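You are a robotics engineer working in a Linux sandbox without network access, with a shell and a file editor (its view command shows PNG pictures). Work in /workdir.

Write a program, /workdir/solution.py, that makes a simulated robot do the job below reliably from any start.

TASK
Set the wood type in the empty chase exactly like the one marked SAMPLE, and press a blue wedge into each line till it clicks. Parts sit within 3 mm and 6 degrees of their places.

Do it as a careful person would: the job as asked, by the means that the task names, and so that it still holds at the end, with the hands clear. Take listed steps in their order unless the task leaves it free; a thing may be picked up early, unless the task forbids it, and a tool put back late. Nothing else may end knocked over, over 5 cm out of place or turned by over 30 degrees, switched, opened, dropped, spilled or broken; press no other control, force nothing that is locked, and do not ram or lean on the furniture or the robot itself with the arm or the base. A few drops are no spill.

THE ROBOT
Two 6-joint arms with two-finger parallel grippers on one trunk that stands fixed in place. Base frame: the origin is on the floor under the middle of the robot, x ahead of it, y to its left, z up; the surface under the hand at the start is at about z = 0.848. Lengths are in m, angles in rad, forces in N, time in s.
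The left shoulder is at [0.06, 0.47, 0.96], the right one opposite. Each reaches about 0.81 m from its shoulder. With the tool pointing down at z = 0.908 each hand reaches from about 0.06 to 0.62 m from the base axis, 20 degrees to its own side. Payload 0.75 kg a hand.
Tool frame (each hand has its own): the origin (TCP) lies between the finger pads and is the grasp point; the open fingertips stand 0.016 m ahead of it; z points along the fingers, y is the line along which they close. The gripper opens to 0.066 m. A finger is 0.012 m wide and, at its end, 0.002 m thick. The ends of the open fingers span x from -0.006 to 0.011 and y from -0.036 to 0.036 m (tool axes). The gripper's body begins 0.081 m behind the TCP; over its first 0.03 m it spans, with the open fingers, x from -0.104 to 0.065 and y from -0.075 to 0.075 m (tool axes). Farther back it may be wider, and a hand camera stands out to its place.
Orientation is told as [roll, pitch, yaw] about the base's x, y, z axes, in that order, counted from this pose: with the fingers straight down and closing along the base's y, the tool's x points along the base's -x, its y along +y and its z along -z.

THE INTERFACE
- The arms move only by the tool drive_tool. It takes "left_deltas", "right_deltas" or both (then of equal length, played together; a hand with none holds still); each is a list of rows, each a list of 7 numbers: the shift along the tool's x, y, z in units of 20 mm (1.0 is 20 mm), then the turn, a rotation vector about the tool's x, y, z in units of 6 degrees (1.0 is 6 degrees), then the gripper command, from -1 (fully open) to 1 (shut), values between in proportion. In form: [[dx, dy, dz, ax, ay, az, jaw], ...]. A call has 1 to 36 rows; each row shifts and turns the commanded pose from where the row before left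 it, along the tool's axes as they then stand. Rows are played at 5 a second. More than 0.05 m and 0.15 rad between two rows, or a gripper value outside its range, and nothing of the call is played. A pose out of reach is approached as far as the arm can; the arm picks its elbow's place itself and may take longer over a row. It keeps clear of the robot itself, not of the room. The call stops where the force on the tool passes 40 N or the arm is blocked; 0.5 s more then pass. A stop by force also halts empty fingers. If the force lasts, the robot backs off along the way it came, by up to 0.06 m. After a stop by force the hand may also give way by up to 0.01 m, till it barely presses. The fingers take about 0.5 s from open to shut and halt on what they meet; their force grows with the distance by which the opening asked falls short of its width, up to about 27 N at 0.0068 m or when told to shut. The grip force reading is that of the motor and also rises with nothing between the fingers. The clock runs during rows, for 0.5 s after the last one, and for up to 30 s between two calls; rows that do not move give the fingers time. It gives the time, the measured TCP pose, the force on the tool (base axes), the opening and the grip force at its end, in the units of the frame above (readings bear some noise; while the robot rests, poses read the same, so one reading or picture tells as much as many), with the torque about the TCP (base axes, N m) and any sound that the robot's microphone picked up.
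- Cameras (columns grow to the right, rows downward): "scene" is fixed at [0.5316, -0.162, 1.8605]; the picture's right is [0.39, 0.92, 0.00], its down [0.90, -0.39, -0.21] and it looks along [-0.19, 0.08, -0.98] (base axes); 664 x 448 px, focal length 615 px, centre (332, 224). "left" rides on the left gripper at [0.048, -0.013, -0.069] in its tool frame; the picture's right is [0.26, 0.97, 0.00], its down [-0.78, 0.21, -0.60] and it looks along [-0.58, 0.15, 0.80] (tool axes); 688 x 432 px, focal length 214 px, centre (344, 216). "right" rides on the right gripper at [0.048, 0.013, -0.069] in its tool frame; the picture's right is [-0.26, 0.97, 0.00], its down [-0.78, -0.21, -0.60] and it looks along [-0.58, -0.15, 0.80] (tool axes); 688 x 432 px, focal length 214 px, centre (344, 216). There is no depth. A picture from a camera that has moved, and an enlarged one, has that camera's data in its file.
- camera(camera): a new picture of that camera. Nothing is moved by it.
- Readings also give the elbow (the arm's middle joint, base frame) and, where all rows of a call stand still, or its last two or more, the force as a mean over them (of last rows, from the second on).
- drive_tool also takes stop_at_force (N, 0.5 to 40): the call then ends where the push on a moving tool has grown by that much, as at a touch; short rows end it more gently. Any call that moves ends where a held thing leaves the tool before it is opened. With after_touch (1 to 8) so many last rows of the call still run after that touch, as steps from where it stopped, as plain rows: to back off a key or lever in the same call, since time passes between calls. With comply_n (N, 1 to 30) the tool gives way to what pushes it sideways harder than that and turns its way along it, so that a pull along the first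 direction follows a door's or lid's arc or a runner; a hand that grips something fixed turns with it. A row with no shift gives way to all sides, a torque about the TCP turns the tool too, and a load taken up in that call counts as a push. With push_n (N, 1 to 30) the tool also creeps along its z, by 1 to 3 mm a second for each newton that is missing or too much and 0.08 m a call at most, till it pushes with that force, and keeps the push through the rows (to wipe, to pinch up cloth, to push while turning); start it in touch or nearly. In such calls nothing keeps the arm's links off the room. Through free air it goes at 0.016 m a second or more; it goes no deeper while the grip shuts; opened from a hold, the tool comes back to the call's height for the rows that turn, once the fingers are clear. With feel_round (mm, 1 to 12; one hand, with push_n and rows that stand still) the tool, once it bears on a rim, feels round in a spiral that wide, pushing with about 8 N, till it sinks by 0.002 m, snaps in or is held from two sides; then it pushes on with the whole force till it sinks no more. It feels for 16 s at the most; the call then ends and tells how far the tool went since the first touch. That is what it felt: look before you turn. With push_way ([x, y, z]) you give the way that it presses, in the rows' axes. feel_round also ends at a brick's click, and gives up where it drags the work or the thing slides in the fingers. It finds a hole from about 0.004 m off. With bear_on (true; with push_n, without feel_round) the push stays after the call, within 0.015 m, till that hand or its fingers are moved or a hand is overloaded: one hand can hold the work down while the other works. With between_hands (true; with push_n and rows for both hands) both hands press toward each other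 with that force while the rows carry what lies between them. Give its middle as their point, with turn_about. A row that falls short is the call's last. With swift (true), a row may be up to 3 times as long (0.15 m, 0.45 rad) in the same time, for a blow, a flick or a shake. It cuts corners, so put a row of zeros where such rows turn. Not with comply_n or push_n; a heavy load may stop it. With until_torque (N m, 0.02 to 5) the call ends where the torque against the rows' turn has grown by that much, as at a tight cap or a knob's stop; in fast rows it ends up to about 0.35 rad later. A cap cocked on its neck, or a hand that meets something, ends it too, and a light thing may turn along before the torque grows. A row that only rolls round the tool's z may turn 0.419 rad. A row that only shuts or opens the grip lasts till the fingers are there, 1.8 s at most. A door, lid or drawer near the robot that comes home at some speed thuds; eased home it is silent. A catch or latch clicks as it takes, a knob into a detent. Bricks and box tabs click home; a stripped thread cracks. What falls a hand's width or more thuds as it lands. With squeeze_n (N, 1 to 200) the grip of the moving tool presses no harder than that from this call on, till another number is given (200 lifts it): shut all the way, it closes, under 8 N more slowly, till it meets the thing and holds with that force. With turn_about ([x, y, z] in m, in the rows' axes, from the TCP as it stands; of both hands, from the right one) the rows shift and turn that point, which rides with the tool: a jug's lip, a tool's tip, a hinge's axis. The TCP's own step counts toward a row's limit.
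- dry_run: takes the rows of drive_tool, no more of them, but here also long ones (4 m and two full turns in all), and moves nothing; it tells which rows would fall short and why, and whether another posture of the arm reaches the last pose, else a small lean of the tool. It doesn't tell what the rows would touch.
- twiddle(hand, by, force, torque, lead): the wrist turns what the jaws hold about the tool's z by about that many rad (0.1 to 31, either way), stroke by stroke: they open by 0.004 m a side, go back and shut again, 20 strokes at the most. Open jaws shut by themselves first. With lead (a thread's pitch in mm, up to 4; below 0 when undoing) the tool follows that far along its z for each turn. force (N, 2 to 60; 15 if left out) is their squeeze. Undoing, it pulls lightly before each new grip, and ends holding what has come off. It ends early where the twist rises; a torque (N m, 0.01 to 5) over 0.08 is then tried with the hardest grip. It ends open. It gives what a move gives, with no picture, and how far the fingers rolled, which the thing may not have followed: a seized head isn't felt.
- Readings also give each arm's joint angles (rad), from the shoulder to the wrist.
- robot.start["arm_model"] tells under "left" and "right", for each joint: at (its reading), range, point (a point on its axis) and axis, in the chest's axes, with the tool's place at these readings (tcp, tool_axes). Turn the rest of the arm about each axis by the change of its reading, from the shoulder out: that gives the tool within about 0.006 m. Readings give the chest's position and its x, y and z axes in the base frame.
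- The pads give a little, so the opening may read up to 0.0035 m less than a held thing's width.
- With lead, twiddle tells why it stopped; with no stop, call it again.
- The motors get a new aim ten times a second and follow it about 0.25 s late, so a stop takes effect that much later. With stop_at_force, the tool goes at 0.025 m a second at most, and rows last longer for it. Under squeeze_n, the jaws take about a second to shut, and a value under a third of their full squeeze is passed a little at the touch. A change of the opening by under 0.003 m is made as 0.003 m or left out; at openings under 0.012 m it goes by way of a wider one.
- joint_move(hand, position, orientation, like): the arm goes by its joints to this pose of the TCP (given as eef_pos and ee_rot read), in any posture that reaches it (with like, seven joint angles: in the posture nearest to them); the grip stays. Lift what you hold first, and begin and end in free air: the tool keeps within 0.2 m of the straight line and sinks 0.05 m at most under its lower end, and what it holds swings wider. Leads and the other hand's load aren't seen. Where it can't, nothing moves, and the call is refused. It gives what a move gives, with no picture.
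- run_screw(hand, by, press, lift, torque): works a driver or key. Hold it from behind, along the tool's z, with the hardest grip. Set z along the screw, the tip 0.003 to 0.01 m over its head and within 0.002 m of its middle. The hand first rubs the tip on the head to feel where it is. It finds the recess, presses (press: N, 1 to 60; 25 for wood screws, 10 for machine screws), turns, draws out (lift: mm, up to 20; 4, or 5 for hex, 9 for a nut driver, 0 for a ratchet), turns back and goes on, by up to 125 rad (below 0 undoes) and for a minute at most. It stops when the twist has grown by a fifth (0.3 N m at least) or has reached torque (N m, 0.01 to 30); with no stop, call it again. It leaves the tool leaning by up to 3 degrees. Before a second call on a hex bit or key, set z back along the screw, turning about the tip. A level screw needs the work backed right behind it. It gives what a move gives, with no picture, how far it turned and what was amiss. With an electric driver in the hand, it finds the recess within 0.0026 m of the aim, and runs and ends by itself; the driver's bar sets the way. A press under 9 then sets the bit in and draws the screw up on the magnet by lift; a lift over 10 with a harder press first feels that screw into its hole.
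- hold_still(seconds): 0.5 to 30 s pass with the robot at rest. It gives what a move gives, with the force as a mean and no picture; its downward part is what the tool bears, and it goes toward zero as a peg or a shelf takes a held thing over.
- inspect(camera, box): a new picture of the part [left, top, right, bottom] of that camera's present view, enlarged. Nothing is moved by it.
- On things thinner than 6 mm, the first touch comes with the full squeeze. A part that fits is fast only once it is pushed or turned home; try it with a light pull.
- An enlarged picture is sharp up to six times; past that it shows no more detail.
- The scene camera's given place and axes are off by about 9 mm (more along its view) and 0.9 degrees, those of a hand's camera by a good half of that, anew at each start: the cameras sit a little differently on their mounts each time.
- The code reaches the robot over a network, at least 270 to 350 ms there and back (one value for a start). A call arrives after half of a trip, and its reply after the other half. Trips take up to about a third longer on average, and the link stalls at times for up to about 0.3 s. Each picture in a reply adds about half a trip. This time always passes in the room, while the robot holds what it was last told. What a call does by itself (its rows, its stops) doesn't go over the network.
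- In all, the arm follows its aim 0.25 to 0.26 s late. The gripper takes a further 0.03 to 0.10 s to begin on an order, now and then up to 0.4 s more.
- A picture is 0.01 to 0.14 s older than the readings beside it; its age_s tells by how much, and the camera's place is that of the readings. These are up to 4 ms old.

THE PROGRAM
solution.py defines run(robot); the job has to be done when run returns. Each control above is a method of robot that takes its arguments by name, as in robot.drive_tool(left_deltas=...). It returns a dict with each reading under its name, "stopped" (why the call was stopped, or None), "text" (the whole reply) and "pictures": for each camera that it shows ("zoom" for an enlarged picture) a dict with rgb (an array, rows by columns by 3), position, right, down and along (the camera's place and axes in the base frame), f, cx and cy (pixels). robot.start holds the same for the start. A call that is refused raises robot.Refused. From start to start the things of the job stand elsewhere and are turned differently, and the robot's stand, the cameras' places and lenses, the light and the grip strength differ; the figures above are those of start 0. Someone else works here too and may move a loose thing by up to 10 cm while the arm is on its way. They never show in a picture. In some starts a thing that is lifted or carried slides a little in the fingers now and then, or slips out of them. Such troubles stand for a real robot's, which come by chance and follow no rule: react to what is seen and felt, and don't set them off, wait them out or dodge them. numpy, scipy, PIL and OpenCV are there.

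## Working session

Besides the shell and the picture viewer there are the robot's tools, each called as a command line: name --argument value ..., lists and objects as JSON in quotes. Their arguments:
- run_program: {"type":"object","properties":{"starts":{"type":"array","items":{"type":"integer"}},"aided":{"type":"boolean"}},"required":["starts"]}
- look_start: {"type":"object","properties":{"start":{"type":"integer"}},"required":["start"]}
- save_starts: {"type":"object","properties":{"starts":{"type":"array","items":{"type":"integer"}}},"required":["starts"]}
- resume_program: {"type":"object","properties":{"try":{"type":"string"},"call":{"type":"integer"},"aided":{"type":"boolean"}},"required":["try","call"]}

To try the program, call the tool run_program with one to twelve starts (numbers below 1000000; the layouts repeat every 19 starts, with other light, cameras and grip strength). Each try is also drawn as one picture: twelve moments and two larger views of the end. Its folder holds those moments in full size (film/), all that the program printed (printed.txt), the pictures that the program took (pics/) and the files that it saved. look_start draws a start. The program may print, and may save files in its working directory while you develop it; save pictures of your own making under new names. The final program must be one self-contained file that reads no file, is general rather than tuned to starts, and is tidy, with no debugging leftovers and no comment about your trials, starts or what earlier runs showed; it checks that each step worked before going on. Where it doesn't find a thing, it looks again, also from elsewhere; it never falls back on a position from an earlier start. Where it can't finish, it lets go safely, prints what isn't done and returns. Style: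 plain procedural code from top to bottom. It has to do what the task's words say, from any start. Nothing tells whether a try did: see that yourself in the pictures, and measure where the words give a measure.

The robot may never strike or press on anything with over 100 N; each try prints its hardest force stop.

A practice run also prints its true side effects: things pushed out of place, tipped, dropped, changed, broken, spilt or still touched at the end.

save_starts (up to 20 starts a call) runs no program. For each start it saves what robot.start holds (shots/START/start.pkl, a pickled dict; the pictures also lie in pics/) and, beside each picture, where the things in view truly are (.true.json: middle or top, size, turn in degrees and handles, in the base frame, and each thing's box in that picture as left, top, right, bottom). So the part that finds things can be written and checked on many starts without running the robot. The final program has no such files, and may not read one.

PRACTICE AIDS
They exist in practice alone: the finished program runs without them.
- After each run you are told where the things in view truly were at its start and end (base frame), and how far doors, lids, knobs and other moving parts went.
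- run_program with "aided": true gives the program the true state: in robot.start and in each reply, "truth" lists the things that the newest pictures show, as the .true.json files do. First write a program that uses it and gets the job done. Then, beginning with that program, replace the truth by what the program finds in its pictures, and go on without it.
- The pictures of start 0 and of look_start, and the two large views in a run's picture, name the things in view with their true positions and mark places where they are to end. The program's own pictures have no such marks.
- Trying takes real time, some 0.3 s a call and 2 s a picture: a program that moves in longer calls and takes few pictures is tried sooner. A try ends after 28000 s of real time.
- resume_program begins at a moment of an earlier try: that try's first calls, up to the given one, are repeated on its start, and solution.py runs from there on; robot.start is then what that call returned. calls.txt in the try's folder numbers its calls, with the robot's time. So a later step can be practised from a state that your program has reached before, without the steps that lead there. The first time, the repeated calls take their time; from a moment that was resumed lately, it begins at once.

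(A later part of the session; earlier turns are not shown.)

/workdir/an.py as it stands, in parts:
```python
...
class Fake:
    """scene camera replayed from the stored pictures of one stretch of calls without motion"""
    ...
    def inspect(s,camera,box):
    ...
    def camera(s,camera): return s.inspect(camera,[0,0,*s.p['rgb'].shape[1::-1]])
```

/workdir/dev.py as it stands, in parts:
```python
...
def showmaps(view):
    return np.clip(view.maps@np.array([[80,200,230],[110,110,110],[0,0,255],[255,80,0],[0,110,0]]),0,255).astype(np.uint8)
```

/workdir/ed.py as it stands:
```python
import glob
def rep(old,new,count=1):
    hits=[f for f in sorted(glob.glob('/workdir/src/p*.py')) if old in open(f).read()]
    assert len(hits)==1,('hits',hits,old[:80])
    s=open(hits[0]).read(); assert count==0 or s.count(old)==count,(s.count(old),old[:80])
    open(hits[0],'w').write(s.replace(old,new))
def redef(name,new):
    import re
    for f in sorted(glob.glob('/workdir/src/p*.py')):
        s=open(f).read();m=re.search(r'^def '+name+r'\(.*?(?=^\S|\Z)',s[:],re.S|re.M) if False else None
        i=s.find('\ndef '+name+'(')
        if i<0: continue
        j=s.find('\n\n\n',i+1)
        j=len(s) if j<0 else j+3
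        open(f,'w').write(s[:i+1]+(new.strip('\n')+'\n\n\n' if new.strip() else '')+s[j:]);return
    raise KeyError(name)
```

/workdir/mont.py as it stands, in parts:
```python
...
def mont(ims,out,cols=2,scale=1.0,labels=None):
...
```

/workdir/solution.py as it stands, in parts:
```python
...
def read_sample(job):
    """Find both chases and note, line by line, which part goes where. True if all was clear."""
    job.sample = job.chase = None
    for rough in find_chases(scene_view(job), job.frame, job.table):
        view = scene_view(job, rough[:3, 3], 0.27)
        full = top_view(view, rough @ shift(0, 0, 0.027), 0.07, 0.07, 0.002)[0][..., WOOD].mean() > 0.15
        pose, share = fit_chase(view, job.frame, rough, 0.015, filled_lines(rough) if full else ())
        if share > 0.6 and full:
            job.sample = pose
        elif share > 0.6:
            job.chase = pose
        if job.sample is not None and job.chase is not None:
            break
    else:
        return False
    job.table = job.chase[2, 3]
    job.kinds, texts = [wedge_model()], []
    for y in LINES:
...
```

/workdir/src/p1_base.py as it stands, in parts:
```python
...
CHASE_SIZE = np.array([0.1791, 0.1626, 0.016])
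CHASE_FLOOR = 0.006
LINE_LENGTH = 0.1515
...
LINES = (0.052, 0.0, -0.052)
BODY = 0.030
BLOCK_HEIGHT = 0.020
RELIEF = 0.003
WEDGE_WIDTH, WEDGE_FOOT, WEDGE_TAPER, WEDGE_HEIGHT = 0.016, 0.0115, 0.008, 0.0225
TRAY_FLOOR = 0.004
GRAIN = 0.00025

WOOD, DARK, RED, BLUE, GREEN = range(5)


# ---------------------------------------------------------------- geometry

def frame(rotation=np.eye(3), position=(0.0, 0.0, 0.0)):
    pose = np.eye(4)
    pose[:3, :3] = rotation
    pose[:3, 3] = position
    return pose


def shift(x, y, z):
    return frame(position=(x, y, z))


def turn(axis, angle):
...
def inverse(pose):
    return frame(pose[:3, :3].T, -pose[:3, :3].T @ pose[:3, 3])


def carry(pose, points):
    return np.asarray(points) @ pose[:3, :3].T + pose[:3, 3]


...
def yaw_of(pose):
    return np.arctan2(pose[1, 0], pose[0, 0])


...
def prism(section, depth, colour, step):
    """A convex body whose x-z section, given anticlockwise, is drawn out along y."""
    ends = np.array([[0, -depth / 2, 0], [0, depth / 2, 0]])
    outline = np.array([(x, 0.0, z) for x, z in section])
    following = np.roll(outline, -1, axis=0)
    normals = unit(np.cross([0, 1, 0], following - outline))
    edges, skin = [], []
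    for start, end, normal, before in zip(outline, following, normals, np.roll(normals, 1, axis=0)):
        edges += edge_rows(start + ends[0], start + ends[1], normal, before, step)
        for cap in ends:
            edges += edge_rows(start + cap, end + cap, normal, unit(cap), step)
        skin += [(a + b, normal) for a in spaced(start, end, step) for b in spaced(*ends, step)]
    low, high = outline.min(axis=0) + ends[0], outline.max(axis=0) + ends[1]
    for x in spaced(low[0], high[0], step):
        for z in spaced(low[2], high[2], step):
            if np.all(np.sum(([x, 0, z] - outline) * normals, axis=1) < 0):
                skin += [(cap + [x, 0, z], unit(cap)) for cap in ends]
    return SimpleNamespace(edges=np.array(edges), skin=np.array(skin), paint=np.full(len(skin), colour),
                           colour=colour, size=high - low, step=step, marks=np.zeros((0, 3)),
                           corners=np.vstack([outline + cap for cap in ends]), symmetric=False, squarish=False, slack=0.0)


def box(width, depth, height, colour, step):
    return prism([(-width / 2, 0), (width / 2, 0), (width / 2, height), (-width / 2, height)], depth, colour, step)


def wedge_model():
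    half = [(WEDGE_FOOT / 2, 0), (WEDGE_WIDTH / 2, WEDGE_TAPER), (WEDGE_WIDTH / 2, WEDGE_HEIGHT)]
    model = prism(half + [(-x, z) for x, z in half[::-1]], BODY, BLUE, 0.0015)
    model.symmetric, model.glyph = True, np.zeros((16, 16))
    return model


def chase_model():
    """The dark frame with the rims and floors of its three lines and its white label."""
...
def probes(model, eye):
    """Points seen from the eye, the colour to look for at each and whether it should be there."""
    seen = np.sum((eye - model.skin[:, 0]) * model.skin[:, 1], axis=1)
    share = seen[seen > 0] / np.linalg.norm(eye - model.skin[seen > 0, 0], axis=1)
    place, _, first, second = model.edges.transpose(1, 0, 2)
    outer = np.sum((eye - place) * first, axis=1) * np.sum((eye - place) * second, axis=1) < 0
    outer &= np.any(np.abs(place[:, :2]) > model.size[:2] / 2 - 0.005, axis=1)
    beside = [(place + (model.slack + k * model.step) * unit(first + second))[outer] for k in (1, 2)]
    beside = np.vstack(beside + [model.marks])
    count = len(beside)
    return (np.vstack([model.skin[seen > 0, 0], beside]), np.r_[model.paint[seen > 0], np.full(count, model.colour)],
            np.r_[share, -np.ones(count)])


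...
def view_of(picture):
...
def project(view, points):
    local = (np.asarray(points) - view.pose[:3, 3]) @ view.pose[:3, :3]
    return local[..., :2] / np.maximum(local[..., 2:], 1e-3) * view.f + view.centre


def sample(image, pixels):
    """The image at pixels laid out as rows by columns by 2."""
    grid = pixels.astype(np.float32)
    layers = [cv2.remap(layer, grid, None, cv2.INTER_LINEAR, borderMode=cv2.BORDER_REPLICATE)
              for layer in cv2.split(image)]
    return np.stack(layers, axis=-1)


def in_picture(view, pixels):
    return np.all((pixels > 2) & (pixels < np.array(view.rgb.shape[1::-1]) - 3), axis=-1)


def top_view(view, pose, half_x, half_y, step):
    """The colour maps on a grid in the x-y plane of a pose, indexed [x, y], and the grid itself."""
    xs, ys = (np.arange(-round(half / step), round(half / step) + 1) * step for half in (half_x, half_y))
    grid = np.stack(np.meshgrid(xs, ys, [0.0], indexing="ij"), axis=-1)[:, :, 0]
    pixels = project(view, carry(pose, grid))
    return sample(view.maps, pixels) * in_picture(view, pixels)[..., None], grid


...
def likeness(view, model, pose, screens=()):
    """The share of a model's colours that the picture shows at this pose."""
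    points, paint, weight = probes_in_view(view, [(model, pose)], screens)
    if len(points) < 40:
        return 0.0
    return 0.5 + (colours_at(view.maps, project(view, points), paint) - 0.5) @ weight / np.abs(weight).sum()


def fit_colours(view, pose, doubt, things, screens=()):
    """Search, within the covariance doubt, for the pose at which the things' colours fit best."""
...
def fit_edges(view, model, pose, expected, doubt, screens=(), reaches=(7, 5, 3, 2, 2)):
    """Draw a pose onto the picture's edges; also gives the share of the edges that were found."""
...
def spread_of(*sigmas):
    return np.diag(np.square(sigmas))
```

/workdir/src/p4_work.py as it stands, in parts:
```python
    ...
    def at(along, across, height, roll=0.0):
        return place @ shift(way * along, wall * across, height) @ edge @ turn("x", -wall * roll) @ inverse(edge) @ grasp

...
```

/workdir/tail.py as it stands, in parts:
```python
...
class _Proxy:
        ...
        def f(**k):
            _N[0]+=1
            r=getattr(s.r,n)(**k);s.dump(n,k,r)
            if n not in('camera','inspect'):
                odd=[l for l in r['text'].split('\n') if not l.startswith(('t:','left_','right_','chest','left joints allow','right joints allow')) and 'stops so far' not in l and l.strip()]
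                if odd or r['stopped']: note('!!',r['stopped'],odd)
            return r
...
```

View /workdir/v/f.png

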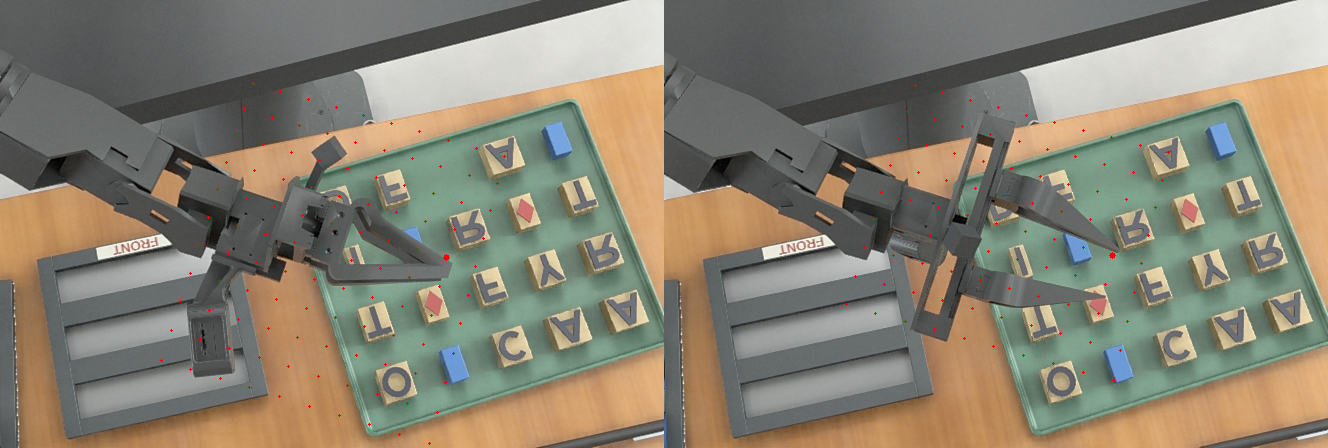

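```bash
cd /workdir && cp -r src src_v1 && cat > src/p2_scene.py <<'E'
# ---------------------------------------------------------------- reading the table

def take_view(job, camera, pose, point=None, span=None):
    """A picture from a camera standing at pose, enlarged so that it spans so much round a point."""
    wide = job.robot.start["pictures"][camera]
    size = np.array(wide["rgb"].shape[1::-1])
    zoom = 1.0
    if point is not None:
        local = carry(inverse(pose), point)
        zoom = min(6.0, size[1] * local[2] / (span * wide["f"]))
    if zoom < 1.15:
        return view_of(job.robot.camera(camera=camera)["pictures"][camera])
    half = size / zoom / 2
    middle = np.clip(local[:2] / local[2] * wide["f"] + [wide["cx"], wide["cy"]], half, size - half)
    corners = [int(round(value)) for value in np.r_[middle - half, middle + half]]
    return view_of(job.robot.inspect(camera=camera, box=corners)["pictures"]["zoom"])


def scene_view(job, point=None, span=None):
    return take_view(job, "scene", job.scene_pose, point, span)


def find_chases(job, view):
    """Rough poses of the chases in a wide view, best first."""
    step, middle = 0.004, shift(*WORK_MIDDLE, job.table)
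    top = middle @ shift(0, 0, CHASE_SIZE[2])
    maps, grid = top_view(view, top, 0.4, 0.8, step)
    dark = np.where(in_picture(view, project(view, carry(top, grid))), maps[..., DARK] - 0.5, 0)
    points, _, weight = probes(job.frame, np.array([0.0, 0.0, 1.0]))
    weight = weight / np.where(weight > 0, weight[weight > 0].sum(), -weight[weight < 0].sum())
    yaws, scores = np.radians(np.arange(0, 360, 4)), []
    for yaw in yaws:
        stencil = np.zeros((73, 73))
        np.add.at(stencil, tuple(np.rint(carry(turn("z", yaw), points)[:, :2].T / step).astype(int) + 36), weight)
        scores.append(cv2.filter2D(dark, -1, stencil, borderType=cv2.BORDER_CONSTANT))
    scores, poses = np.array(scores), []
    while scores.max() > 0.4 and len(poses) < 4:
        k, i, j = np.unravel_index(scores.argmax(), scores.shape)
        poses.append(middle @ shift(*grid[i, j]) @ turn("z", yaws[k]))
        scores[:, np.linalg.norm(grid - grid[i, j], axis=2) < 0.14] = 0
    return poses


def fit_chase(job, rough, height_doubt):
    """A close view of a chase near a rough pose, and its pose with the label to the front, or None."""
    view = scene_view(job, rough[:3, 3], 0.26)
    row = box(LINE_LENGTH - 0.004, BODY - 0.004, BLOCK_HEIGHT, WOOD, 0.05)
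    screens = [(row, rough @ shift(0, y, CHASE_FLOOR)) for y in LINES if wood_share(view, rough @ shift(0, y, 0)) > 0.05]
    doubt = spread_of(0.004, 0.004, height_doubt, 1e-5, 1e-5, 0.04)
    pose = fit_colours(view, rough, doubt, [(job.frame, rough)], screens)
    pose = max((pose, pose @ turn("z", np.pi)),
               key=lambda way: np.median(sample(view.tones, project(view, carry(way, job.frame.marks))[None])))
    pose, share = fit_edges(view, job.frame, pose, pose, doubt, screens)
    note("chase", pose[:3, 3] * 1e3, np.degrees(yaw_of(pose)), len(screens), share, likeness(view, job.frame, pose, screens))
    return view, pose if share > 0.6 and likeness(view, job.frame, pose, screens) > 0.8 else None


def wood_share(view, line):
    face = line @ shift(0, 0, CHASE_FLOOR + BLOCK_HEIGHT)
    return top_view(view, face, LINE_LENGTH / 2, BODY / 2, 0.002)[0][..., WOOD].mean()


def find_tray(job, view):
    """Note the middle of the green tray and the points of its floor that are well off the rim."""
    plane = shift(*WORK_MIDDLE, job.table + TRAY_FLOOR)
    maps, grid = top_view(view, plane, 0.35, 0.7, 0.004)
    labels, _ = ndimage.label(ndimage.binary_opening(maps[..., GREEN] > 0.5, np.ones((2, 2))))
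    sizes = np.bincount(labels.ravel(), minlength=2)[1:]
    require(sizes.max() > 800, "the tray is not in sight")
    middle, size, angle = cv2.minAreaRect(grid[labels == sizes.argmax() + 1][:, :2].astype(np.float32))
    pose = plane @ shift(*middle, 0) @ turn("z", np.radians(angle))
    xs, ys = (np.linspace(-half, half, int(half / 0.005) + 2) for half in np.abs(np.array(size) / 2 - 0.036))
    job.tray, job.floor = pose[:3, 3], carry(pose, [(x, y, 0) for x in xs for y in ys])


def find_lumps(view, middle, known):
    """Points round the middle where a part may lie, other than on the known things, each with
    whether it is on the tray. Those on the tray come first."""
    step, plane = 0.0015, shift(*middle) @ shift(0, 0, BLOCK_HEIGHT / 2)
    maps, grid = top_view(view, plane, 0.3, 0.3, step)
    green = maps[..., GREEN] > 0.5
    on_tray = ndimage.binary_fill_holes(green) & ~green
    coloured = ndimage.binary_closing(maps[..., WOOD] + maps[..., BLUE] > 0.4, np.ones((9, 9)))
    covered = np.zeros(view.rgb.shape[:2], np.uint8)
    for model, pose in known:
        cv2.fillConvexPoly(covered, cv2.convexHull(np.rint(project(view, carry(pose, model.corners))).astype(np.int32)), 1)
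    free = sample(covered, project(view, carry(plane, grid)))[..., 0] == 0
    depth = ndimage.gaussian_filter(ndimage.distance_transform_edt((on_tray | coloured) & free), 1.5) * step
    lumps = []
    while depth.max() > 0.0035:
        cell = np.unravel_index(depth.argmax(), depth.shape)
        lumps.append((middle + grid[cell], on_tray[cell]))
        depth[np.linalg.norm(grid - grid[cell], axis=2) < 0.02] = 0
    return sorted(lumps, key=lambda lump: (not lump[1], np.linalg.norm(lump[0] - middle)))


def read_glyphs(view, pose, length):
    """The glyphs on a stretch of type whose foot has this pose, in the order of its x axis."""
    face, _ = top_view(view, pose @ shift(0, 0, BLOCK_HEIGHT + RELIEF / 2), length / 2, BODY / 2, GRAIN)
    ink = np.pad(face[3:-3, 5:-5, [WOOD, BLUE, GREEN]].sum(axis=2) < 0.5, ((3, 3), (5, 5)))
    labels, count = ndimage.label(ndimage.binary_opening(ink, np.ones((6, 6))))
    glyphs = []
    for k, bounds in enumerate(ndimage.find_objects(labels), 1):
        mask = labels == k
        if mask.sum() * GRAIN ** 2 > 6e-5:
            glyphs.append(SimpleNamespace(
                mask=mask, colour=RED if face[..., RED][mask].mean() > 0.4 else DARK,
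                size=np.array(mask[bounds].shape) * GRAIN,
                shape=cv2.resize(mask[bounds].astype(np.float32), (8, 8), interpolation=cv2.INTER_AREA)))
    return glyphs


def glyph_gap(a, b):
    return np.abs(a.shape - b.shape).mean() + 10 * np.abs(a.size - b.size).sum() + (a.colour != b.colour)


def read_line(job, foot):
    """The glyphs of a line from its closed end on, and the end (1 or -1) at which its wedge is."""
    view = scene_view(job, carry(foot, [0, 0, BLOCK_HEIGHT]), 0.175)
    face, grid = top_view(view, foot @ shift(0, 0, WEDGE_HEIGHT), LINE_LENGTH / 2, BODY / 2, 0.001)
    blue = face[..., BLUE].mean(axis=1) > 0.5
    require(blue.sum() * 0.001 > WEDGE_WIDTH / 2, "a line of the sample shows no wedge")
    wedge_end = int(np.sign(grid[blue, 0, 0].mean()))
    glyphs = read_glyphs(view, foot @ shift(-wedge_end * WEDGE_WIDTH / 2, 0, 0), LINE_LENGTH - WEDGE_WIDTH - 0.001)
    return glyphs[::wedge_end], wedge_end


def read_block(view, point):
    """The block that stands at a point on the tray, read from each of its sides: (glyph, width, pose)."""
    maps, grid = top_view(view, shift(*point) @ shift(0, 0, BLOCK_HEIGHT / 2), 0.035, 0.035, GRAIN)
    labels, _ = ndimage.label(cv2.blur(maps[..., GREEN], (5, 5)) < 0.5)
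    outline = cv2.convexHull(grid[labels == labels[len(grid) // 2, len(grid) // 2]][:, :2].astype(np.float32))[:, 0]
    ray = point - view.pose[:3, 3]
    yaws = np.radians(np.arange(360))
    axes = np.array([np.cos(yaws), np.sin(yaws)])
    sides = (outline @ axes).max(axis=0) - np.abs(ray[:2] @ axes / ray[2]) * BLOCK_HEIGHT / 2
    spans = sides + np.roll(sides, 180)
    readings = []
    for k in range(np.argmin(spans * np.roll(spans, 90)) % 90, 360, 90):
        pose = shift(*point) @ turn("z", yaws[k]) @ shift(sides[k] - spans[k] / 2, spans[k - 90] / 2 - sides[k - 90], 0)
        width = spans[k] + BODY - spans[k - 90]
        if abs(spans[k - 90] - BODY) < 0.003:
            readings += [(glyph, width, pose) for glyph in read_glyphs(view, pose, width)]
    return readings


def read_sample(job):
    """Find both chases, read the sample and note, line by line, which kind of part goes where."""
    job.sample = job.chase = None
    wide = scene_view(job)
    for rough in find_chases(job, wide):
        if job.sample is None or job.chase is None:
            view, pose = fit_chase(job, rough, 0.015)
            if pose is not None and min(wood_share(view, pose @ shift(0, y, 0)) for y in LINES) > 0.1:
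                job.sample = pose
            elif pose is not None:
                job.chase = pose
    require(job.sample is not None and job.chase is not None, "the two chases are not in sight")
    job.table = job.chase[2, 3]
    texts = [read_line(job, job.sample @ shift(0, y, CHASE_FLOOR)) for y in LINES]

    find_tray(job, wide)
    view = scene_view(job, job.tray, 0.38)
    readings = [reading for point, on_tray in find_lumps(view, job.tray, []) if on_tray
                for reading in read_block(scene_view(job, point, 0.12), point)]
    require(readings, "there is no type on the tray")
    wedge, kinds, lines = wedge_model(), {}, []
    for y, (glyphs, wedge_end) in zip(LINES, texts):
        models = []
        for glyph in glyphs:
            gaps = [glyph_gap(glyph, other) for other, _, _ in readings]
            best = min(range(len(gaps)), key=lambda k: gaps[k] - 0.05 * (k in kinds))
            note("glyph", best, readings[best][1] * 1e3, gaps[best], np.sort(gaps)[:5] * 100)
            require(gaps[best] < 0.2, "a letter of the sample is not on the tray")
            models.append(kinds.setdefault(best, block_model(*readings[best][:2])))
        widths = np.array([model.size[0] for model in models + [wedge]])
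        require(abs(widths.sum() - LINE_LENGTH) < 0.008, "a line of the sample was misread")
        widths += (LINE_LENGTH - 0.001 - widths.sum()) / len(widths)
        places = wedge_end * (np.cumsum(widths) - widths / 2 - LINE_LENGTH / 2)
        lines.append([SimpleNamespace(model=model, place=shift(x, y, CHASE_FLOOR), way=wedge_end, filled=False, locked=False)
                      for model, x in zip(models + [wedge], places)])
    job.lines = lines
    job.upright = np.angle(sum(np.exp(1j * yaw_of(readings[k][2])) for k, model in kinds.items() if not model.symmetric))


E
cat > e1.py <<'E'
from ed import *
rep('''GRAIN = 0.00025
''','''GRAIN = 0.00025
WORK_MIDDLE = (0.45, 0.0)
''')
rep('''# ---------------------------------------------------------------- geometry
''','''def require(condition, trouble):
    """Give up the present step unless the condition holds."""
    if not condition:
        raise RuntimeError(trouble)


# ---------------------------------------------------------------- geometry
''')
rep('symmetric=False, squarish=False, slack=0.0)','symmetric=True)')
rep('''    model = prism(half + [(-x, z) for x, z in half[::-1]], BODY, BLUE, 0.0015)
    model.symmetric, model.glyph = True, np.zeros((16, 16))
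    return model
''','''    return prism(half + [(-x, z) for x, z in half[::-1]], BODY, BLUE, 0.0015)


def block_model(glyph, width):
    model = box(width, BODY, BLOCK_HEIGHT, WOOD, 0.0015)
    cells = np.clip((model.skin[:, 0, :2] + model.size[:2] / 2) / GRAIN, 0, np.array(glyph.mask.shape) - 1).astype(int)
    inked = glyph.mask[cells[:, 0], cells[:, 1]] & (model.skin[:, 1, 2] > 0.5)
    model.paint[inked] = glyph.colour
    model.skin[inked, 0, 2] += RELIEF
    model.symmetric = np.abs(glyph.shape - np.rot90(glyph.shape, 2)).mean() < 0.1
    return model
''')
rep('(model.slack + k * model.step)','k * model.step')
E
python3 e1.py; cat > t4.py <<'E'
exec(open('an.py').read())
TW=np.array([27,29,31,23,24,16,19,23,31,13,29,19,16,24,28,26,31,25,16])
def fake_job(run,n=None):
    robot=Fake(run,n)
    return SimpleNamespace(robot=robot, reading=robot.start, clicks=0, frame=chase_model(), table=0.85,loose=[], upright=None, lines=[],scene_pose=view_of(robot.start["pictures"]["scene"]).pose)
if __name__=='__main__':
  for run in sys.argv[1:]:
    job=fake_job(run);_note=note
    if len(sys.argv)>2: note=lambda *a,**k:0
    t=time.time()
    try:
        read_sample(job);S=[s for l in job.lines for s in l]
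        print(run,len({id(s.model) for s in S}),''.join('s' if s.model.symmetric else '-' for s in S),'%.0f'%np.degrees(job.upright),np.round(np.array([s.model.size[0]*1e3 for s in S])-TW,1)[[0,1,2,3,4,6,9,14,15,17]],'%.1fs'%(time.time()-t))
    except RuntimeError as e: print(run,e)
    note=_note
E
python3 t4.py 012_start7; python3 t4.py 012_start{8,9,11,12,13,14,15,16,17} 010_start{1,4,6}
```

```text
#2 chase [396.8 -199.5 868.5] -92.94 0 0.96 0.99
#3 chase [386.5 -413.7 866.8] -99.83 3 0.81 0.97
#28 glyph 19 27.20 0.03 [3.3 21.9 27.7 28.4 30.5]
#28 glyph 33 29.21 0.04 [4.4 5.7 28.4 29.3 40.4]
#28 glyph 15 31.43 0.03 [2.9 3.4 3.5 3.9 5.5]
#28 glyph 29 23.59 0.05 [5.5 7.5 32.3 32.6 43.5]
#28 glyph 37 24.63 0.05 [5.5 6.1 22.2 29.5 30.1]
#28 glyph 6 19.45 0.04 [4.3 4.3 4.9 5.1 146.4]
#28 glyph 29 23.59 0.03 [3.3 5.0 30.0 30.5 41.8]
#28 glyph 15 31.43 0.03 [2.1 2.9 3.1 3.1 5.7]
#28 glyph 38 13.81 0.06 [6.1 6.3 55.3 55.7 56.4]
#28 glyph 33 29.21 0.04 [3.9 4.5 28.6 29.8 40.0]
#28 glyph 6 19.45 0.04 [4.1 4.5 4.5 4.8 146.0]
#28 glyph 37 24.63 0.03 [2.0 3.4 20.5 31.4 31.6]
#28 glyph 55 28.52 0.06 [6.1 6.2 6.7 6.9 18.9]
#28 glyph 51 26.95 0.07 [6.9 15.2 15.6 18.5 18.6]
#28 glyph 15 31.43 0.03 [2.7 3.0 3.1 3.4 5.9]
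#28 glyph 9 25.26 0.03 [2.6 20.8 22.4 30.7 31.2]
012_start7 11 -----ss--s-ss-s---s -88 [0.2 0.2 0.4 0.6 0.6 0.5 0.8 0.5 0.9 0.3] 6.1s
012_start8 11 -----ss--s-ss-s---s -83 [-0.7 -0.6 -1.3 -0.  -0.3 -0.2 -0.1 -0.  -0.1 -0.6] 7.4s
012_start9 a line of the sample was misread
012_start11 a letter of the sample is not on the tray
012_start12 a letter of the sample is not on the tray
012_start13 the two chases are not in sight
012_start14 11 -----ss--s-ss-s---s -84 [-0.4 -0.9 -0.2 -1.  -0.7 -0.6 -0.5 -1.5 -0.4 -0.7] 8.0s
012_start15 11 -----ss--s-ss-s---s -88 [ 0.2 -0.8 -1.  -0.3 -0.7 -0.2 -0.4  0.3  0.  -0.2] 6.8s
012_start16 11 -----ss--s-ss-s---s -87 [ 0.4 -0.3  0.1  0.6 -0.6  0.1 -0.3  0.1  0.3 -0.1] 6.2s
012_start17 10 -----ss--s-ss-ss--s -90 [-0.8 -1.4 -0.4 -1.  -0.9 -0.3 -1.  -0.4  1.6 -1.3] 6.2s
010_start1 11 -----ss--s-ss-s---s -89 [-0.4  0.1 -0.2  0.7  0.2  0.7  0.4 -0.2  0.4 -0.2] 5.7s
010_start4 10 -----ss--s-ss-ss--s -92 [0.3 0.4 0.3 0.6 0.9 0.8 1.1 0.6 2.6 0.5] 5.6s
010_start6 a line of the sample was misread
```

```bash
cd /workdir && for r in 012_start9 012_start11 012_start12 012_start13 010_start6; do python3 t4.py $r | cut -c1-60 | awk '{printf "%s | ", $0} END{print ""}' | sed 's/#[0-9]* glyph//g' | cut -c1-700; done; cat > t5.py <<'E'
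exec(open('t4.py').read().split("if __name__=='__main__':\n  for")[0])
ims=[]
for run in ('012_start9','012_start11','012_start12','012_start13'):
    job=fake_job(run);note=lambda *a,**k:0
    try: read_sample(job)
    except RuntimeError: pass
    L=job.robot.last
    for k in ((3,12) if len(L)>8 else (1,2)):
        v=view_of(L[k]);ims+=[cv2.resize(x,None,fx=.55,fy=.55,interpolation=cv2.INTER_AREA) for x in (v.rgb[:,:,::-1].copy(),showmaps(v))]
mont(ims,'v/f.png',4)
E
python3 t5.py
```

```text
#2 chase [460.0 -125.3 832.9] -103.47 0 0.94 0.99 | #3 chase [406.5 -345.6 832.9] -94.32 3 0.85 0.98 |  20 28.72 0.03 [3.3 20.7 28.8 29.3 31.1] |  2 30.97 0.05 [4.7 6.7 7.7 8.4 29.1] |  35 32.90 0.04 [3.7 5.1 5.2 5.3 5.6] |  33 24.83 0.03 [2.7 3.5 28.2 28.8 31.0] |  56 30.45 0.04 [3.6 3.6 5.0 21.2 32.2] | 012_start9 a line of the sample was misread | 
#2 chase [474.9 -220.3 840.5] -80.75 0 1.00 1.00 | #3 chase [465.5 -441.3 838.8] -100.04 3 1.00 1.00 |  21 25.86 0.06 [6.1 26.9 29.4 30.1 31.1] |  3 27.14 0.06 [5.6 6.4 28.8 29.5 41.9] |  13 29.68 0.04 [4.4 5.9 6.1 6.2 8.0] |  27 22.03 0.04 [4.4 5.1 32.2 32.5 40.7] |  41 23.26 0.04 [4.4 31.3 38.1 38.1 39.2] |  7 18.18 0.03 [3.0 3.6 4.3 4.6 145.6] |  27 22.03 0.04 [4.3 6.3 32.0 33.0 40.2] |  13 29.68 0.04 [4.1 5.7 6.0 6.1 7.7] |  3 27.14 0.59 [57.9 58.7 59.0 59.2 59.9] | 012_start11 a letter of the sample is not on the tray | 
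#2 chase [428.0 -111.2 843.8] -99.59 0 1.00 1.00 | #3 chase [403.2 -337.3 849.0] -111.82 3 1.00 0.99 |  14 26.38 0.05 [4.6 25.9 29.6 30.9 31.2] |  34 28.03 0.06 [5.6 30.4 41.1 42.5 43.0] |  56 29.88 0.05 [4.8 4.9 5.1 6.4 7.6] |  21 22.06 0.03 [3.4 30.3 41.2 41.7 45.3] |  31 22.84 0.05 [4.7 33.2 39.8 41.3 43.3] |  3 17.57 0.07 [6.7 9.3 138.8 142.5 143.7] |  21 22.06 0.03 [3.3 30.8 41.6 42.1 44.6] |  56 29.88 0.04 [4.1 4.2 5.9 6.6 7.4] |  36 12.44 0.05 [5.2 5.9 45.2 45.3 46.2] |  34 28.03 0.06 [6.2 29.9 40.1 42.0 42.1] |  3 17.57 0.07 [6.3 6.9 139.7 140.2 144.7] |  31 22.84 0.05 [5.0 32.1 39.7 40.9 42.2] |  48 28.07 0.04 [4.5 4.8 7.9 8.0 23.4] |  48 28.07 0.16 [15.9 20.5 20.5 21.9 22.3] |  56 
#2 chase [375.6 -230.8 876.3] -102.02 0 0.96 0.99 | #3 chase [368.0 -498.5 820.3] 11.44 3 0.48 0.69 | #4 chase [125.0 -535.6 861.0] 94.28 0 0.13 0.74 | #5 chase [125.4 461.8 860.8] 77.82 0 0.14 0.79 | 012_start13 the two chases are not in sight | 
#2 chase [355.8 -117.7 847.5] -95.06 0 0.94 0.98 | #3 chase [400.9 -340.9 843.4] -98.62 3 0.84 0.99 |  21 27.81 0.06 [5.8 25.5 27.3 28.8 30.2] |  57 29.15 0.04 [4.0 4.3 4.4 4.5 9.6] |  25 34.09 0.03 [3.5 3.5 3.6 3.8 4.3] |  1 25.78 0.05 [5.0 8.4 28.8 30.2 31.0] |  36 37.12 0.05 [5.2 5.8 7.1 21.8 30.7] | 010_start6 a line of the sample was misread | 
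```

View /workdir/v/f.png

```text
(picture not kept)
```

```bash
cd /workdir && cat > e1.py <<'E'
from ed import *
redef('read_block','''
def read_block(view, point):
    """The block that stands at a point on the tray, read from each side: (glyph, width, body, yaw)."""
    plane = shift(*point) @ shift(0, 0, BLOCK_HEIGHT / 2)
    maps, grid = top_view(view, plane, 0.035, 0.035, GRAIN)
    red, green, _ = cv2.split(sample(view.tones, project(view, carry(plane, grid))))
    labels, _ = ndimage.label(maps[..., GREEN] < 0.5)
    wood = (labels == labels[len(grid) // 2, len(grid) // 2]) & (cv2.blur(green / red, (3, 3)) < 0.975)
    if wood.sum() * GRAIN ** 2 < 1e-4:
        return []
    outline = cv2.convexHull(grid[wood][:, :2].astype(np.float32))[:, 0]
    ray = point - view.pose[:3, 3]
    yaws = np.radians(np.arange(360))
    axes = np.array([np.cos(yaws), np.sin(yaws)])
    sides = (outline @ axes).max(axis=0) - np.abs(ray[:2] @ axes / ray[2]) * BLOCK_HEIGHT / 2
    spans = sides + np.roll(sides, 180)
    readings = []
    for k in range(np.argmin(spans * np.roll(spans, 90)) % 90, 360, 90):
        pose = shift(*point) @ turn("z", yaws[k]) @ shift(sides[k] - spans[k] / 2, spans[k - 90] / 2 - sides[k - 90], 0)
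        readings += [(glyph, spans[k], spans[k - 90], yaws[k]) for glyph in read_glyphs(view, pose, spans[k])]
    return readings
''')
rep('''            gaps = [glyph_gap(glyph, other) for other, _, _ in readings]
            best = min(range(len(gaps)), key=lambda k: gaps[k] - 0.05 * (k in kinds))
            note("glyph", best, readings[best][1] * 1e3, gaps[best], np.sort(gaps)[:5] * 100)
            require(gaps[best] < 0.2, "a letter of the sample is not on the tray")
            models.append(kinds.setdefault(best, block_model(*readings[best][:2])))
''','''            gaps = [glyph_gap(glyph, other) + 40 * abs(body - BODY) for other, _, body, _ in readings]
            best = int(np.argmin(gaps))
            note("glyph", best, readings[best][1] * 1e3, readings[best][2] * 1e3, np.sort(gaps)[:5] * 100, np.sort([glyph_gap(readings[best][0], readings[k][0]) for k in kinds])[:2] * 100)
            require(gaps[best] < 0.25, "a letter of the sample is not on the tray")
            best = next(k for k in [*kinds, best] if glyph_gap(readings[k][0], readings[best][0]) < 0.12)
            models.append(kinds.setdefault(best, block_model(*readings[best][:2])))
''')
rep('np.exp(1j * yaw_of(readings[k][2]))','np.exp(1j * readings[k][3])')
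redef('fit_chase','''
def fit_chase(job, view, rough, height_doubt):
    """The pose, label to the front, of a chase near a rough one, and how well it fits from 0 to 1."""
    row = box(LINE_LENGTH - 0.004, BODY - 0.004, BLOCK_HEIGHT, WOOD, 0.05)
    screens = [(row, rough @ shift(0, y, CHASE_FLOOR)) for y in LINES if wood_share(view, rough @ shift(0, y, 0)) > 0.05]
    doubt = spread_of(0.004, 0.004, height_doubt, 1e-5, 1e-5, 0.04)
    pose = fit_colours(view, rough, doubt, [(job.frame, rough)], screens)
    pose = max((pose, pose @ turn("z", np.pi)),
               key=lambda way: np.median(sample(view.tones, project(view, carry(way, job.frame.marks))[None])))
    pose, share = fit_edges(view, job.frame, pose, pose, doubt, screens)
    note("chase", pose[:3, 3] * 1e3, np.degrees(yaw_of(pose)), len(screens), share, likeness(view, job.frame, pose, screens))
    return pose, (share + 2 * likeness(view, job.frame, pose, screens)) / 3
''')
rep('''            view, pose = fit_chase(job, rough, 0.015)
            if pose is not None and min(wood_share(view, pose @ shift(0, y, 0)) for y in LINES) > 0.1:
                job.sample = pose
            elif pose is not None:
''','''            view = scene_view(job, rough[:3, 3], 0.27)
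            pose, fit = max((fit_chase(job, view, rough @ turn("z", yaw), 0.015) for yaw in (0, np.pi / 2)), key=lambda found: found[1])
            if fit > 0.8 and min(wood_share(view, pose @ shift(0, y, 0)) for y in LINES) > 0.1:
                job.sample = pose
            elif fit > 0.8:
''')
E
python3 e1.py; cat > t4.py <<'E'
exec(open('an.py').read())
TW=np.array([27,29,31,23,24,16,19,23,31,13,29,19,16,24,28,26,31,25,16])
def fake_job(run,n=None):
    robot=Fake(run,n)
    return SimpleNamespace(robot=robot, reading=robot.start, clicks=0, frame=chase_model(), table=0.85,loose=[], upright=None, lines=[],scene_pose=view_of(robot.start["pictures"]["scene"]).pose)
if __name__=='__main__':
  for run in sys.argv[1:]:
    job=fake_job(run);_note=note;G=[]
    if len(sys.argv)>2: note=lambda *a,**k:G.append(a)
    t=time.time()
    try:
        read_sample(job);S=[s for l in job.lines for s in l];g=[a for a in G if a[0]=='glyph']
        print(run,len({id(s.model) for s in S}),''.join('s' if s.model.symmetric else '-' for s in S)=='-----ss--s-ss-s---s','%.0f'%np.degrees(job.upright),np.round(np.array([s.model.size[0]*1e3 for s in S])-TW,1)[[0,1,2,3,4,6,9,14,15,17]],end=' ')
        if g: print('worst %.0f same %.0f diff %.0f'%(max(a[4][0] for a in g),max(g[k][5][0] for k in (6,7,9,10,11,14)),min(g[k][5][0] for k in (1,2,3,4,5,8,12,13,15))))
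    except RuntimeError as e: print(run,e)
    note=_note
E
(python3 t4.py 012_start{7,8,9,11,12,13} & python3 t4.py 012_start{14,15,16,17} 010_start{1,4,6}; wait) | sort
```

```text
010_start1 11 True -90 [-1.2 -1.2 -1.5 -1.2 -0.8 -0.5 -1.2 -0.7 -0.7 -1.7] worst 14 same 0 diff 18
010_start4 a line of the sample was misread
010_start6 11 True -91 [-1.  -0.4 -0.1 -0.5 -0.8 -0.6 -0.8 -0.7 -0.6 -0.6] worst 14 same 7 diff 21
012_start11 a line of the sample was misread
012_start12 a line of the sample was misread
012_start13 a letter of the sample is not on the tray
012_start14 11 True -84 [-0.6 -0.7 -0.5 -0.6 -0.8 -0.4 -0.5 -0.2 -0.3 -0.5] worst 8 same 0 diff 17
012_start15 11 True -88 [-1.3 -1.2 -1.3 -0.9 -1.2 -0.8 -0.9 -0.7 -1.  -1.1] worst 12 same 4 diff 21
012_start16 11 True -87 [-0.5 -0.6 -1.  -0.5 -1.1 -0.9 -0.8 -1.  -0.7 -0.9] worst 15 same 3 diff 17
012_start17 a line of the sample was misread
012_start7 11 True -88 [-1.4 -1.  -1.  -1.  -0.8 -0.7 -1.  -0.7 -0.9 -0.9] worst 13 same 2 diff 20
012_start8 a line of the sample was misread
012_start9 11 True -93 [-1.4 -1.2 -1.2 -0.8 -1.  -0.5 -0.9 -0.9 -0.6 -0.9] worst 8 same 0 diff 19
```

```bash
cd /workdir && cat > e1.py <<'E'
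from ed import *
rep('< 0.975)','< 0.985)')
rep('(glyph, spans[k], spans[k - 90], yaws[k]) for glyph in read_glyphs(view, pose, spans[k])]','(glyph, width, spans[k - 90], yaws[k]) for glyph in read_glyphs(view, pose, width)]')
rep('''        readings += [(glyph, width''','''        width = spans[k] + np.clip(BODY - spans[k - 90], -0.0015, 0.0015)
        readings += [(glyph, width''')
E
python3 e1.py; (python3 t4.py 012_start{7,8,9,11,12,13} & python3 t4.py 012_start{14,15,16,17} 010_start{1,4,6}; wait) | sort; python3 t4.py 012_start13
```

```text
010_start1 11 True -90 [-0.6 -0.  -0.9 -0.1  0.1 -0.4  0.8 -0.4  0.8 -0.6] worst 11 same 0 diff 17
010_start4 11 True -92 [-1.4 -0.7  0.1  0.6  0.3  0.5  0.9  0.6  1.2  0.8] worst 18 same 3 diff 21
010_start6 11 True -91 [-0.1 -0.6  0.4  0.2  0.1 -0.1  0.1 -0.2  0.1  0.3] worst 12 same 7 diff 18
012_start11 11 True -84 [-1.8 -1.  -0.9 -1.3 -1.1 -0.7 -0.4 -0.8 -0.2 -1.4] worst 11 same 4 diff 18
012_start12 11 True -94 [-2.1 -1.  -0.4 -0.4 -0.1 -0.4 -0.2  0.3 -0.1 -0.4] worst 6 same 4 diff 16
012_start13 11 True -94 [-1.2 -0.2  0.2  1.1 -0.1  0.8  0.1 -0.6  1.1  0.6] worst 12 same 3 diff 18
012_start14 11 True -85 [-0.7 -0.6 -0.5 -0.3 -0.4 -0.2 -0.3 -0.4 -0.2 -0.5] worst 8 same 2 diff 16
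012_start15 11 True -88 [-0.5 -1.  -1.6 -0.6 -1.1 -0.2 -0.6  0.1 -0.2 -0.7] worst 7 same 5 diff 22
012_start16 11 True -87 [ 0.5 -0.5 -0.3  0.3 -1.  -0.9 -0.6  0.3  0.1 -0.4] worst 13 same 0 diff 16
012_start17 11 True -90 [-0.3 -1.1 -0.6 -0.1 -1.2 -0.  -0.3  0.4  0.4 -0.1] worst 10 same 3 diff 17
012_start7 11 True -88 [-0.5 -0.   0.1  0.4  0.5  0.4  0.6  0.2  0.4  0.4] worst 11 same 5 diff 17
012_start8 11 True -83 [-0.4 -1.5 -0.8 -0.9 -0.5 -0.3 -0.6  0.   0.3 -0.7] worst 10 same 0 diff 20
012_start9 11 True -93 [-0.5 -0.4 -1.1  0.2 -0.3  0.3  0.2 -0.   0.3 -0. ] worst 9 same 0 diff 18
#2 chase [375.6 -230.8 876.4] -102.01 0 0.96 1.00
#2 chase [365.1 -217.9 808.3] 168.08 0 0.43 0.67
#3 chase [365.6 -503.2 807.7] -168.29 3 0.46 0.75
#3 chase [373.7 -469.4 878.2] -78.84 3 0.80 0.97
#28 glyph 26 25.80 28.78 [11.8 28.6 32.9 33.0 45.3] []
#28 glyph 2 28.80 28.49 [11.4 14.9 35.1 36.4 46.4] [51.4]
#28 glyph 22 31.16 29.03 [8.6 9.9 10.8 11.1 11.4] [48.2 59.0]
#28 glyph 38 24.07 28.48 [11.3 11.5 38.2 38.2 48.2] [28.7 41.7]
#28 glyph 46 23.86 28.56 [9.4 11.9 30.2 36.5 36.6] [41.6 49.5]
#28 glyph 12 19.81 28.49 [12.0 12.1 13.1 13.3 63.7] [148.1 152.6]
#28 glyph 38 24.07 28.48 [9.5 9.7 36.8 36.8 47.7] [0.0 28.7]
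#28 glyph 22 31.16 29.03 [9.5 10.2 10.9 11.5 12.0] [0.0 48.2]
#28 glyph 50 13.07 28.47 [8.6 9.3 61.0 61.2 62.9] [56.9 62.9]
#28 glyph 2 28.80 28.49 [10.7 13.3 34.4 35.9 45.6] [0.0 28.7]
#28 glyph 14 19.81 28.49 [11.7 12.0 12.9 13.1 64.4] [1.0 148.1]
#28 glyph 42 24.51 28.48 [8.0 9.4 27.4 36.7 37.8] [3.1 40.8]
#28 glyph 64 27.42 29.12 [9.1 9.4 20.9 21.0 23.2] [26.7 45.8]
#28 glyph 62 27.11 28.62 [10.0 20.8 21.0 28.6 34.0] [18.4 37.7]
#28 glyph 22 31.16 29.03 [9.3 11.0 11.7 11.9 12.6] [0.0 48.2]
#28 glyph 10 25.56 28.22 [11.4 26.7 27.1 34.8 35.9] [21.6 47.0]
012_start13 11 True -94 [-1.2 -0.2  0.2  1.1 -0.1  0.8  0.1 -0.6  1.1  0.6] 
```

```bash
cd /workdir && cat > e1.py <<'E'
from ed import *
redef('read_block','''
def greenness(view, pose, half_x, half_y, step):
    """Green over red, which tells the tray from wood even in shadow, on a top view grid."""
    grid = top_view(view, pose, half_x, half_y, step)[1]
    red, green, _ = cv2.split(sample(view.tones, project(view, carry(pose, grid))))
    return green / red, grid


def measure_side(view, pose, rough):
    """How far along a pose's x axis lies the side of a block that is roughly that far out."""
    faces_eye = carry(inverse(pose), view.pose[:3, 3])[0] > rough
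    green, grid = greenness(view, pose @ shift(rough, 0, 0.0 if faces_eye else BLOCK_HEIGHT), 0.002, 0.005, GRAIN / 2)
    rise = np.maximum(np.gradient(green.mean(axis=1)), 1e-6) ** 4
    return rough + rise @ grid[:, 0, 0] / rise.sum()


def read_block(view, point):
    """The block that stands at a point on the tray, read from each side: (glyph, width, body, yaw)."""
    green, grid = greenness(view, shift(*point) @ shift(0, 0, BLOCK_HEIGHT / 2), 0.035, 0.035, GRAIN)
    wood = ndimage.binary_closing(cv2.blur(green, (3, 3)) < 0.985, np.ones((7, 7)))
    labels, _ = ndimage.label(wood)
    sizes = np.bincount(labels[np.linalg.norm(grid, axis=2) < 0.02], minlength=2)[1:]
    if sizes.max() * GRAIN ** 2 < 1e-4:
        return []
    outline = cv2.convexHull(grid[labels == sizes.argmax() + 1][:, :2].astype(np.float32))[:, 0]
    ray = point - view.pose[:3, 3]
    yaws = np.radians(np.arange(360).reshape(4, 90))
    axes = np.stack([np.cos(yaws), np.sin(yaws)], axis=-1)
    sides = (axes @ outline.T).max(axis=-1) - np.abs(axes @ ray[:2] / ray[2]) * BLOCK_HEIGHT / 2
    k = np.argmin((sides[0] + sides[2]) * (sides[1] + sides[3]))
    poses = [shift(*point) @ turn("z", yaw) for yaw in yaws[:, k]]
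    sides = [measure_side(view, pose, rough) for pose, rough in zip(poses, sides[:, k])]
    readings = []
    for quarter, pose in enumerate(poses):
        right, back, left, front = np.roll(sides, -quarter)
        width = left + right + KK * np.clip(BODY - back - front, -0.001, 0.001)
        glyphs = read_glyphs(view, pose @ shift((right - left) / 2, (back - front) / 2, 0), width)
        readings += [(glyph, width, back + front, yaw_of(pose)) for glyph in glyphs]
    return readings
''')
E
python3 e1.py; sed -i '1a KK=float(os.environ.get("KK",0))' t4.py;  for k in 0 1; do export KK=$k; (python3 t4.py 012_start{7,8,9,11,12,13} & python3 t4.py 012_start{14,15,16,17} 010_start{1,4,6}; wait) | sort; done
```

```text
010_start1 11 True -90 [0.2 0.3 0.  0.3 0.6 0.7 0.5 0.6 0.7 0.1] worst 7 same 3 diff 18
010_start4 11 True -92 [-2.8 -0.1  0.1  0.6  0.7  0.1  0.9  0.7  0.9  0.1] worst 13 same 6 diff 21
010_start6 11 True -91 [-0.2 -0.4 -0.3 -0.2  0.  -0.5  0.1  0.1  0.1 -0.3] worst 11 same 6 diff 19
012_start11 11 True -84 [ 0.   0.  -0.3  0.2  0.2 -0.4  0.2  0.3  0.4 -0.1] worst 10 same 4 diff 18
012_start12 11 True -94 [ 0.3 -0.1 -0.3  0.3  0.8 -0.3  0.6  0.8  0.8  0.1] worst 10 same 6 diff 17
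012_start13 11 True -94 [-0.5 -0.  -0.2  0.1 -0.3 -0.1  0.3  0.3  0.6 -0.1] worst 9 same 2 diff 17
012_start14 11 True -85 [ 0.1  0.1 -0.   0.1 -0.2 -0.1  0.2  0.4  0.4  0. ] worst 10 same 0 diff 17
012_start15 11 True -88 [-0.  -0.1 -0.3  0.  -0.3 -0.4  0.2  0.3  0.3 -0.1] worst 10 same 4 diff 22
012_start16 11 True -87 [0.5 0.1 0.4 0.5 0.2 0.2 0.2 0.2 0.3 0.3] worst 10 same 1 diff 17
012_start17 11 True -90 [0.2 0.1 0.2 0.2 0.6 0.1 0.5 0.6 0.7 0.1] worst 8 same 5 diff 18
012_start7 11 True -88 [ 0.1 -0.2  0.2  0.4  0.5 -0.1  0.6  0.6  0.6  0.1] worst 8 same 5 diff 17
012_start8 11 True -83 [ 0.2  0.1 -0.1  0.4  0.5  0.1  0.5  0.5  0.7  0. ] worst 9 same 0 diff 20
012_start9 11 True -93 [ 0.1  0.1  0.   0.2 -0.4 -0.5  0.4  0.4  0.4  0. ] worst 8 same 3 diff 19
010_start1 11 True -90 [-0.5 -0.3 -0.6 -0.2  0.1  0.4  0.1 -0.2  0.3 -0.4] worst 7 same 3 diff 18
010_start4 11 True -92 [-2.8  0.   0.1  0.4  0.4  0.3  0.7  0.5  0.8  0.2] worst 13 same 6 diff 21
010_start6 11 True -91 [-0.1 -0.  -0.1 -0.   0.4 -0.2  0.4 -0.1 -0.1 -0.1] worst 11 same 6 diff 19
012_start11 11 True -84 [-0.6 -0.3 -0.4  0.  -0.4 -0.7  0.1 -0.3  0.1 -0.9] worst 10 same 4 diff 18
012_start12 11 True -94 [ 0.2 -0.3 -0.6  0.2  0.6 -0.6  0.2  0.6  0.2 -0.2] worst 7 same 6 diff 17
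012_start13 11 True -94 [-0.   0.4  0.2  0.5  0.7  0.3  0.7  0.6  1.   0.3] worst 9 same 2 diff 17
012_start14 11 True -85 [-0.5 -0.2 -0.3 -0.5 -0.9 -0.6 -0.3 -0.2 -0.  -0.7] worst 9 same 3 diff 17
012_start15 11 True -88 [-0.1 -0.7 -0.3 -0.2 -0.  -0.7 -0.3  0.2  0.  -0.4] worst 10 same 0 diff 21
012_start16 11 True -87 [ 0.2 -0.4  0.3  0.4 -0.3 -0.4 -0.5 -0.2  0.2 -0.2] worst 10 same 1 diff 17
012_start17 11 True -90 [ 0.1 -0.6  0.   0.2  0.5  0.1  0.1  0.4  0.4 -0.1] worst 8 same 6 diff 18
012_start7 11 True -88 [ 0.  -0.2  0.3  0.4  0.5 -0.1  0.6  0.4  0.6  0. ] worst 8 same 5 diff 17
012_start8 11 True -83 [-0.2 -0.4 -0.1  0.4 -0.2 -0.4  0.   0.   0.5 -0.5] worst 8 same 2 diff 20
012_start9 11 True -93 [-0.2 -0.1 -0.   0.1 -0.4 -0.7  0.2  0.1  0.3 -0.3] worst 7 same 3 diff 19
```

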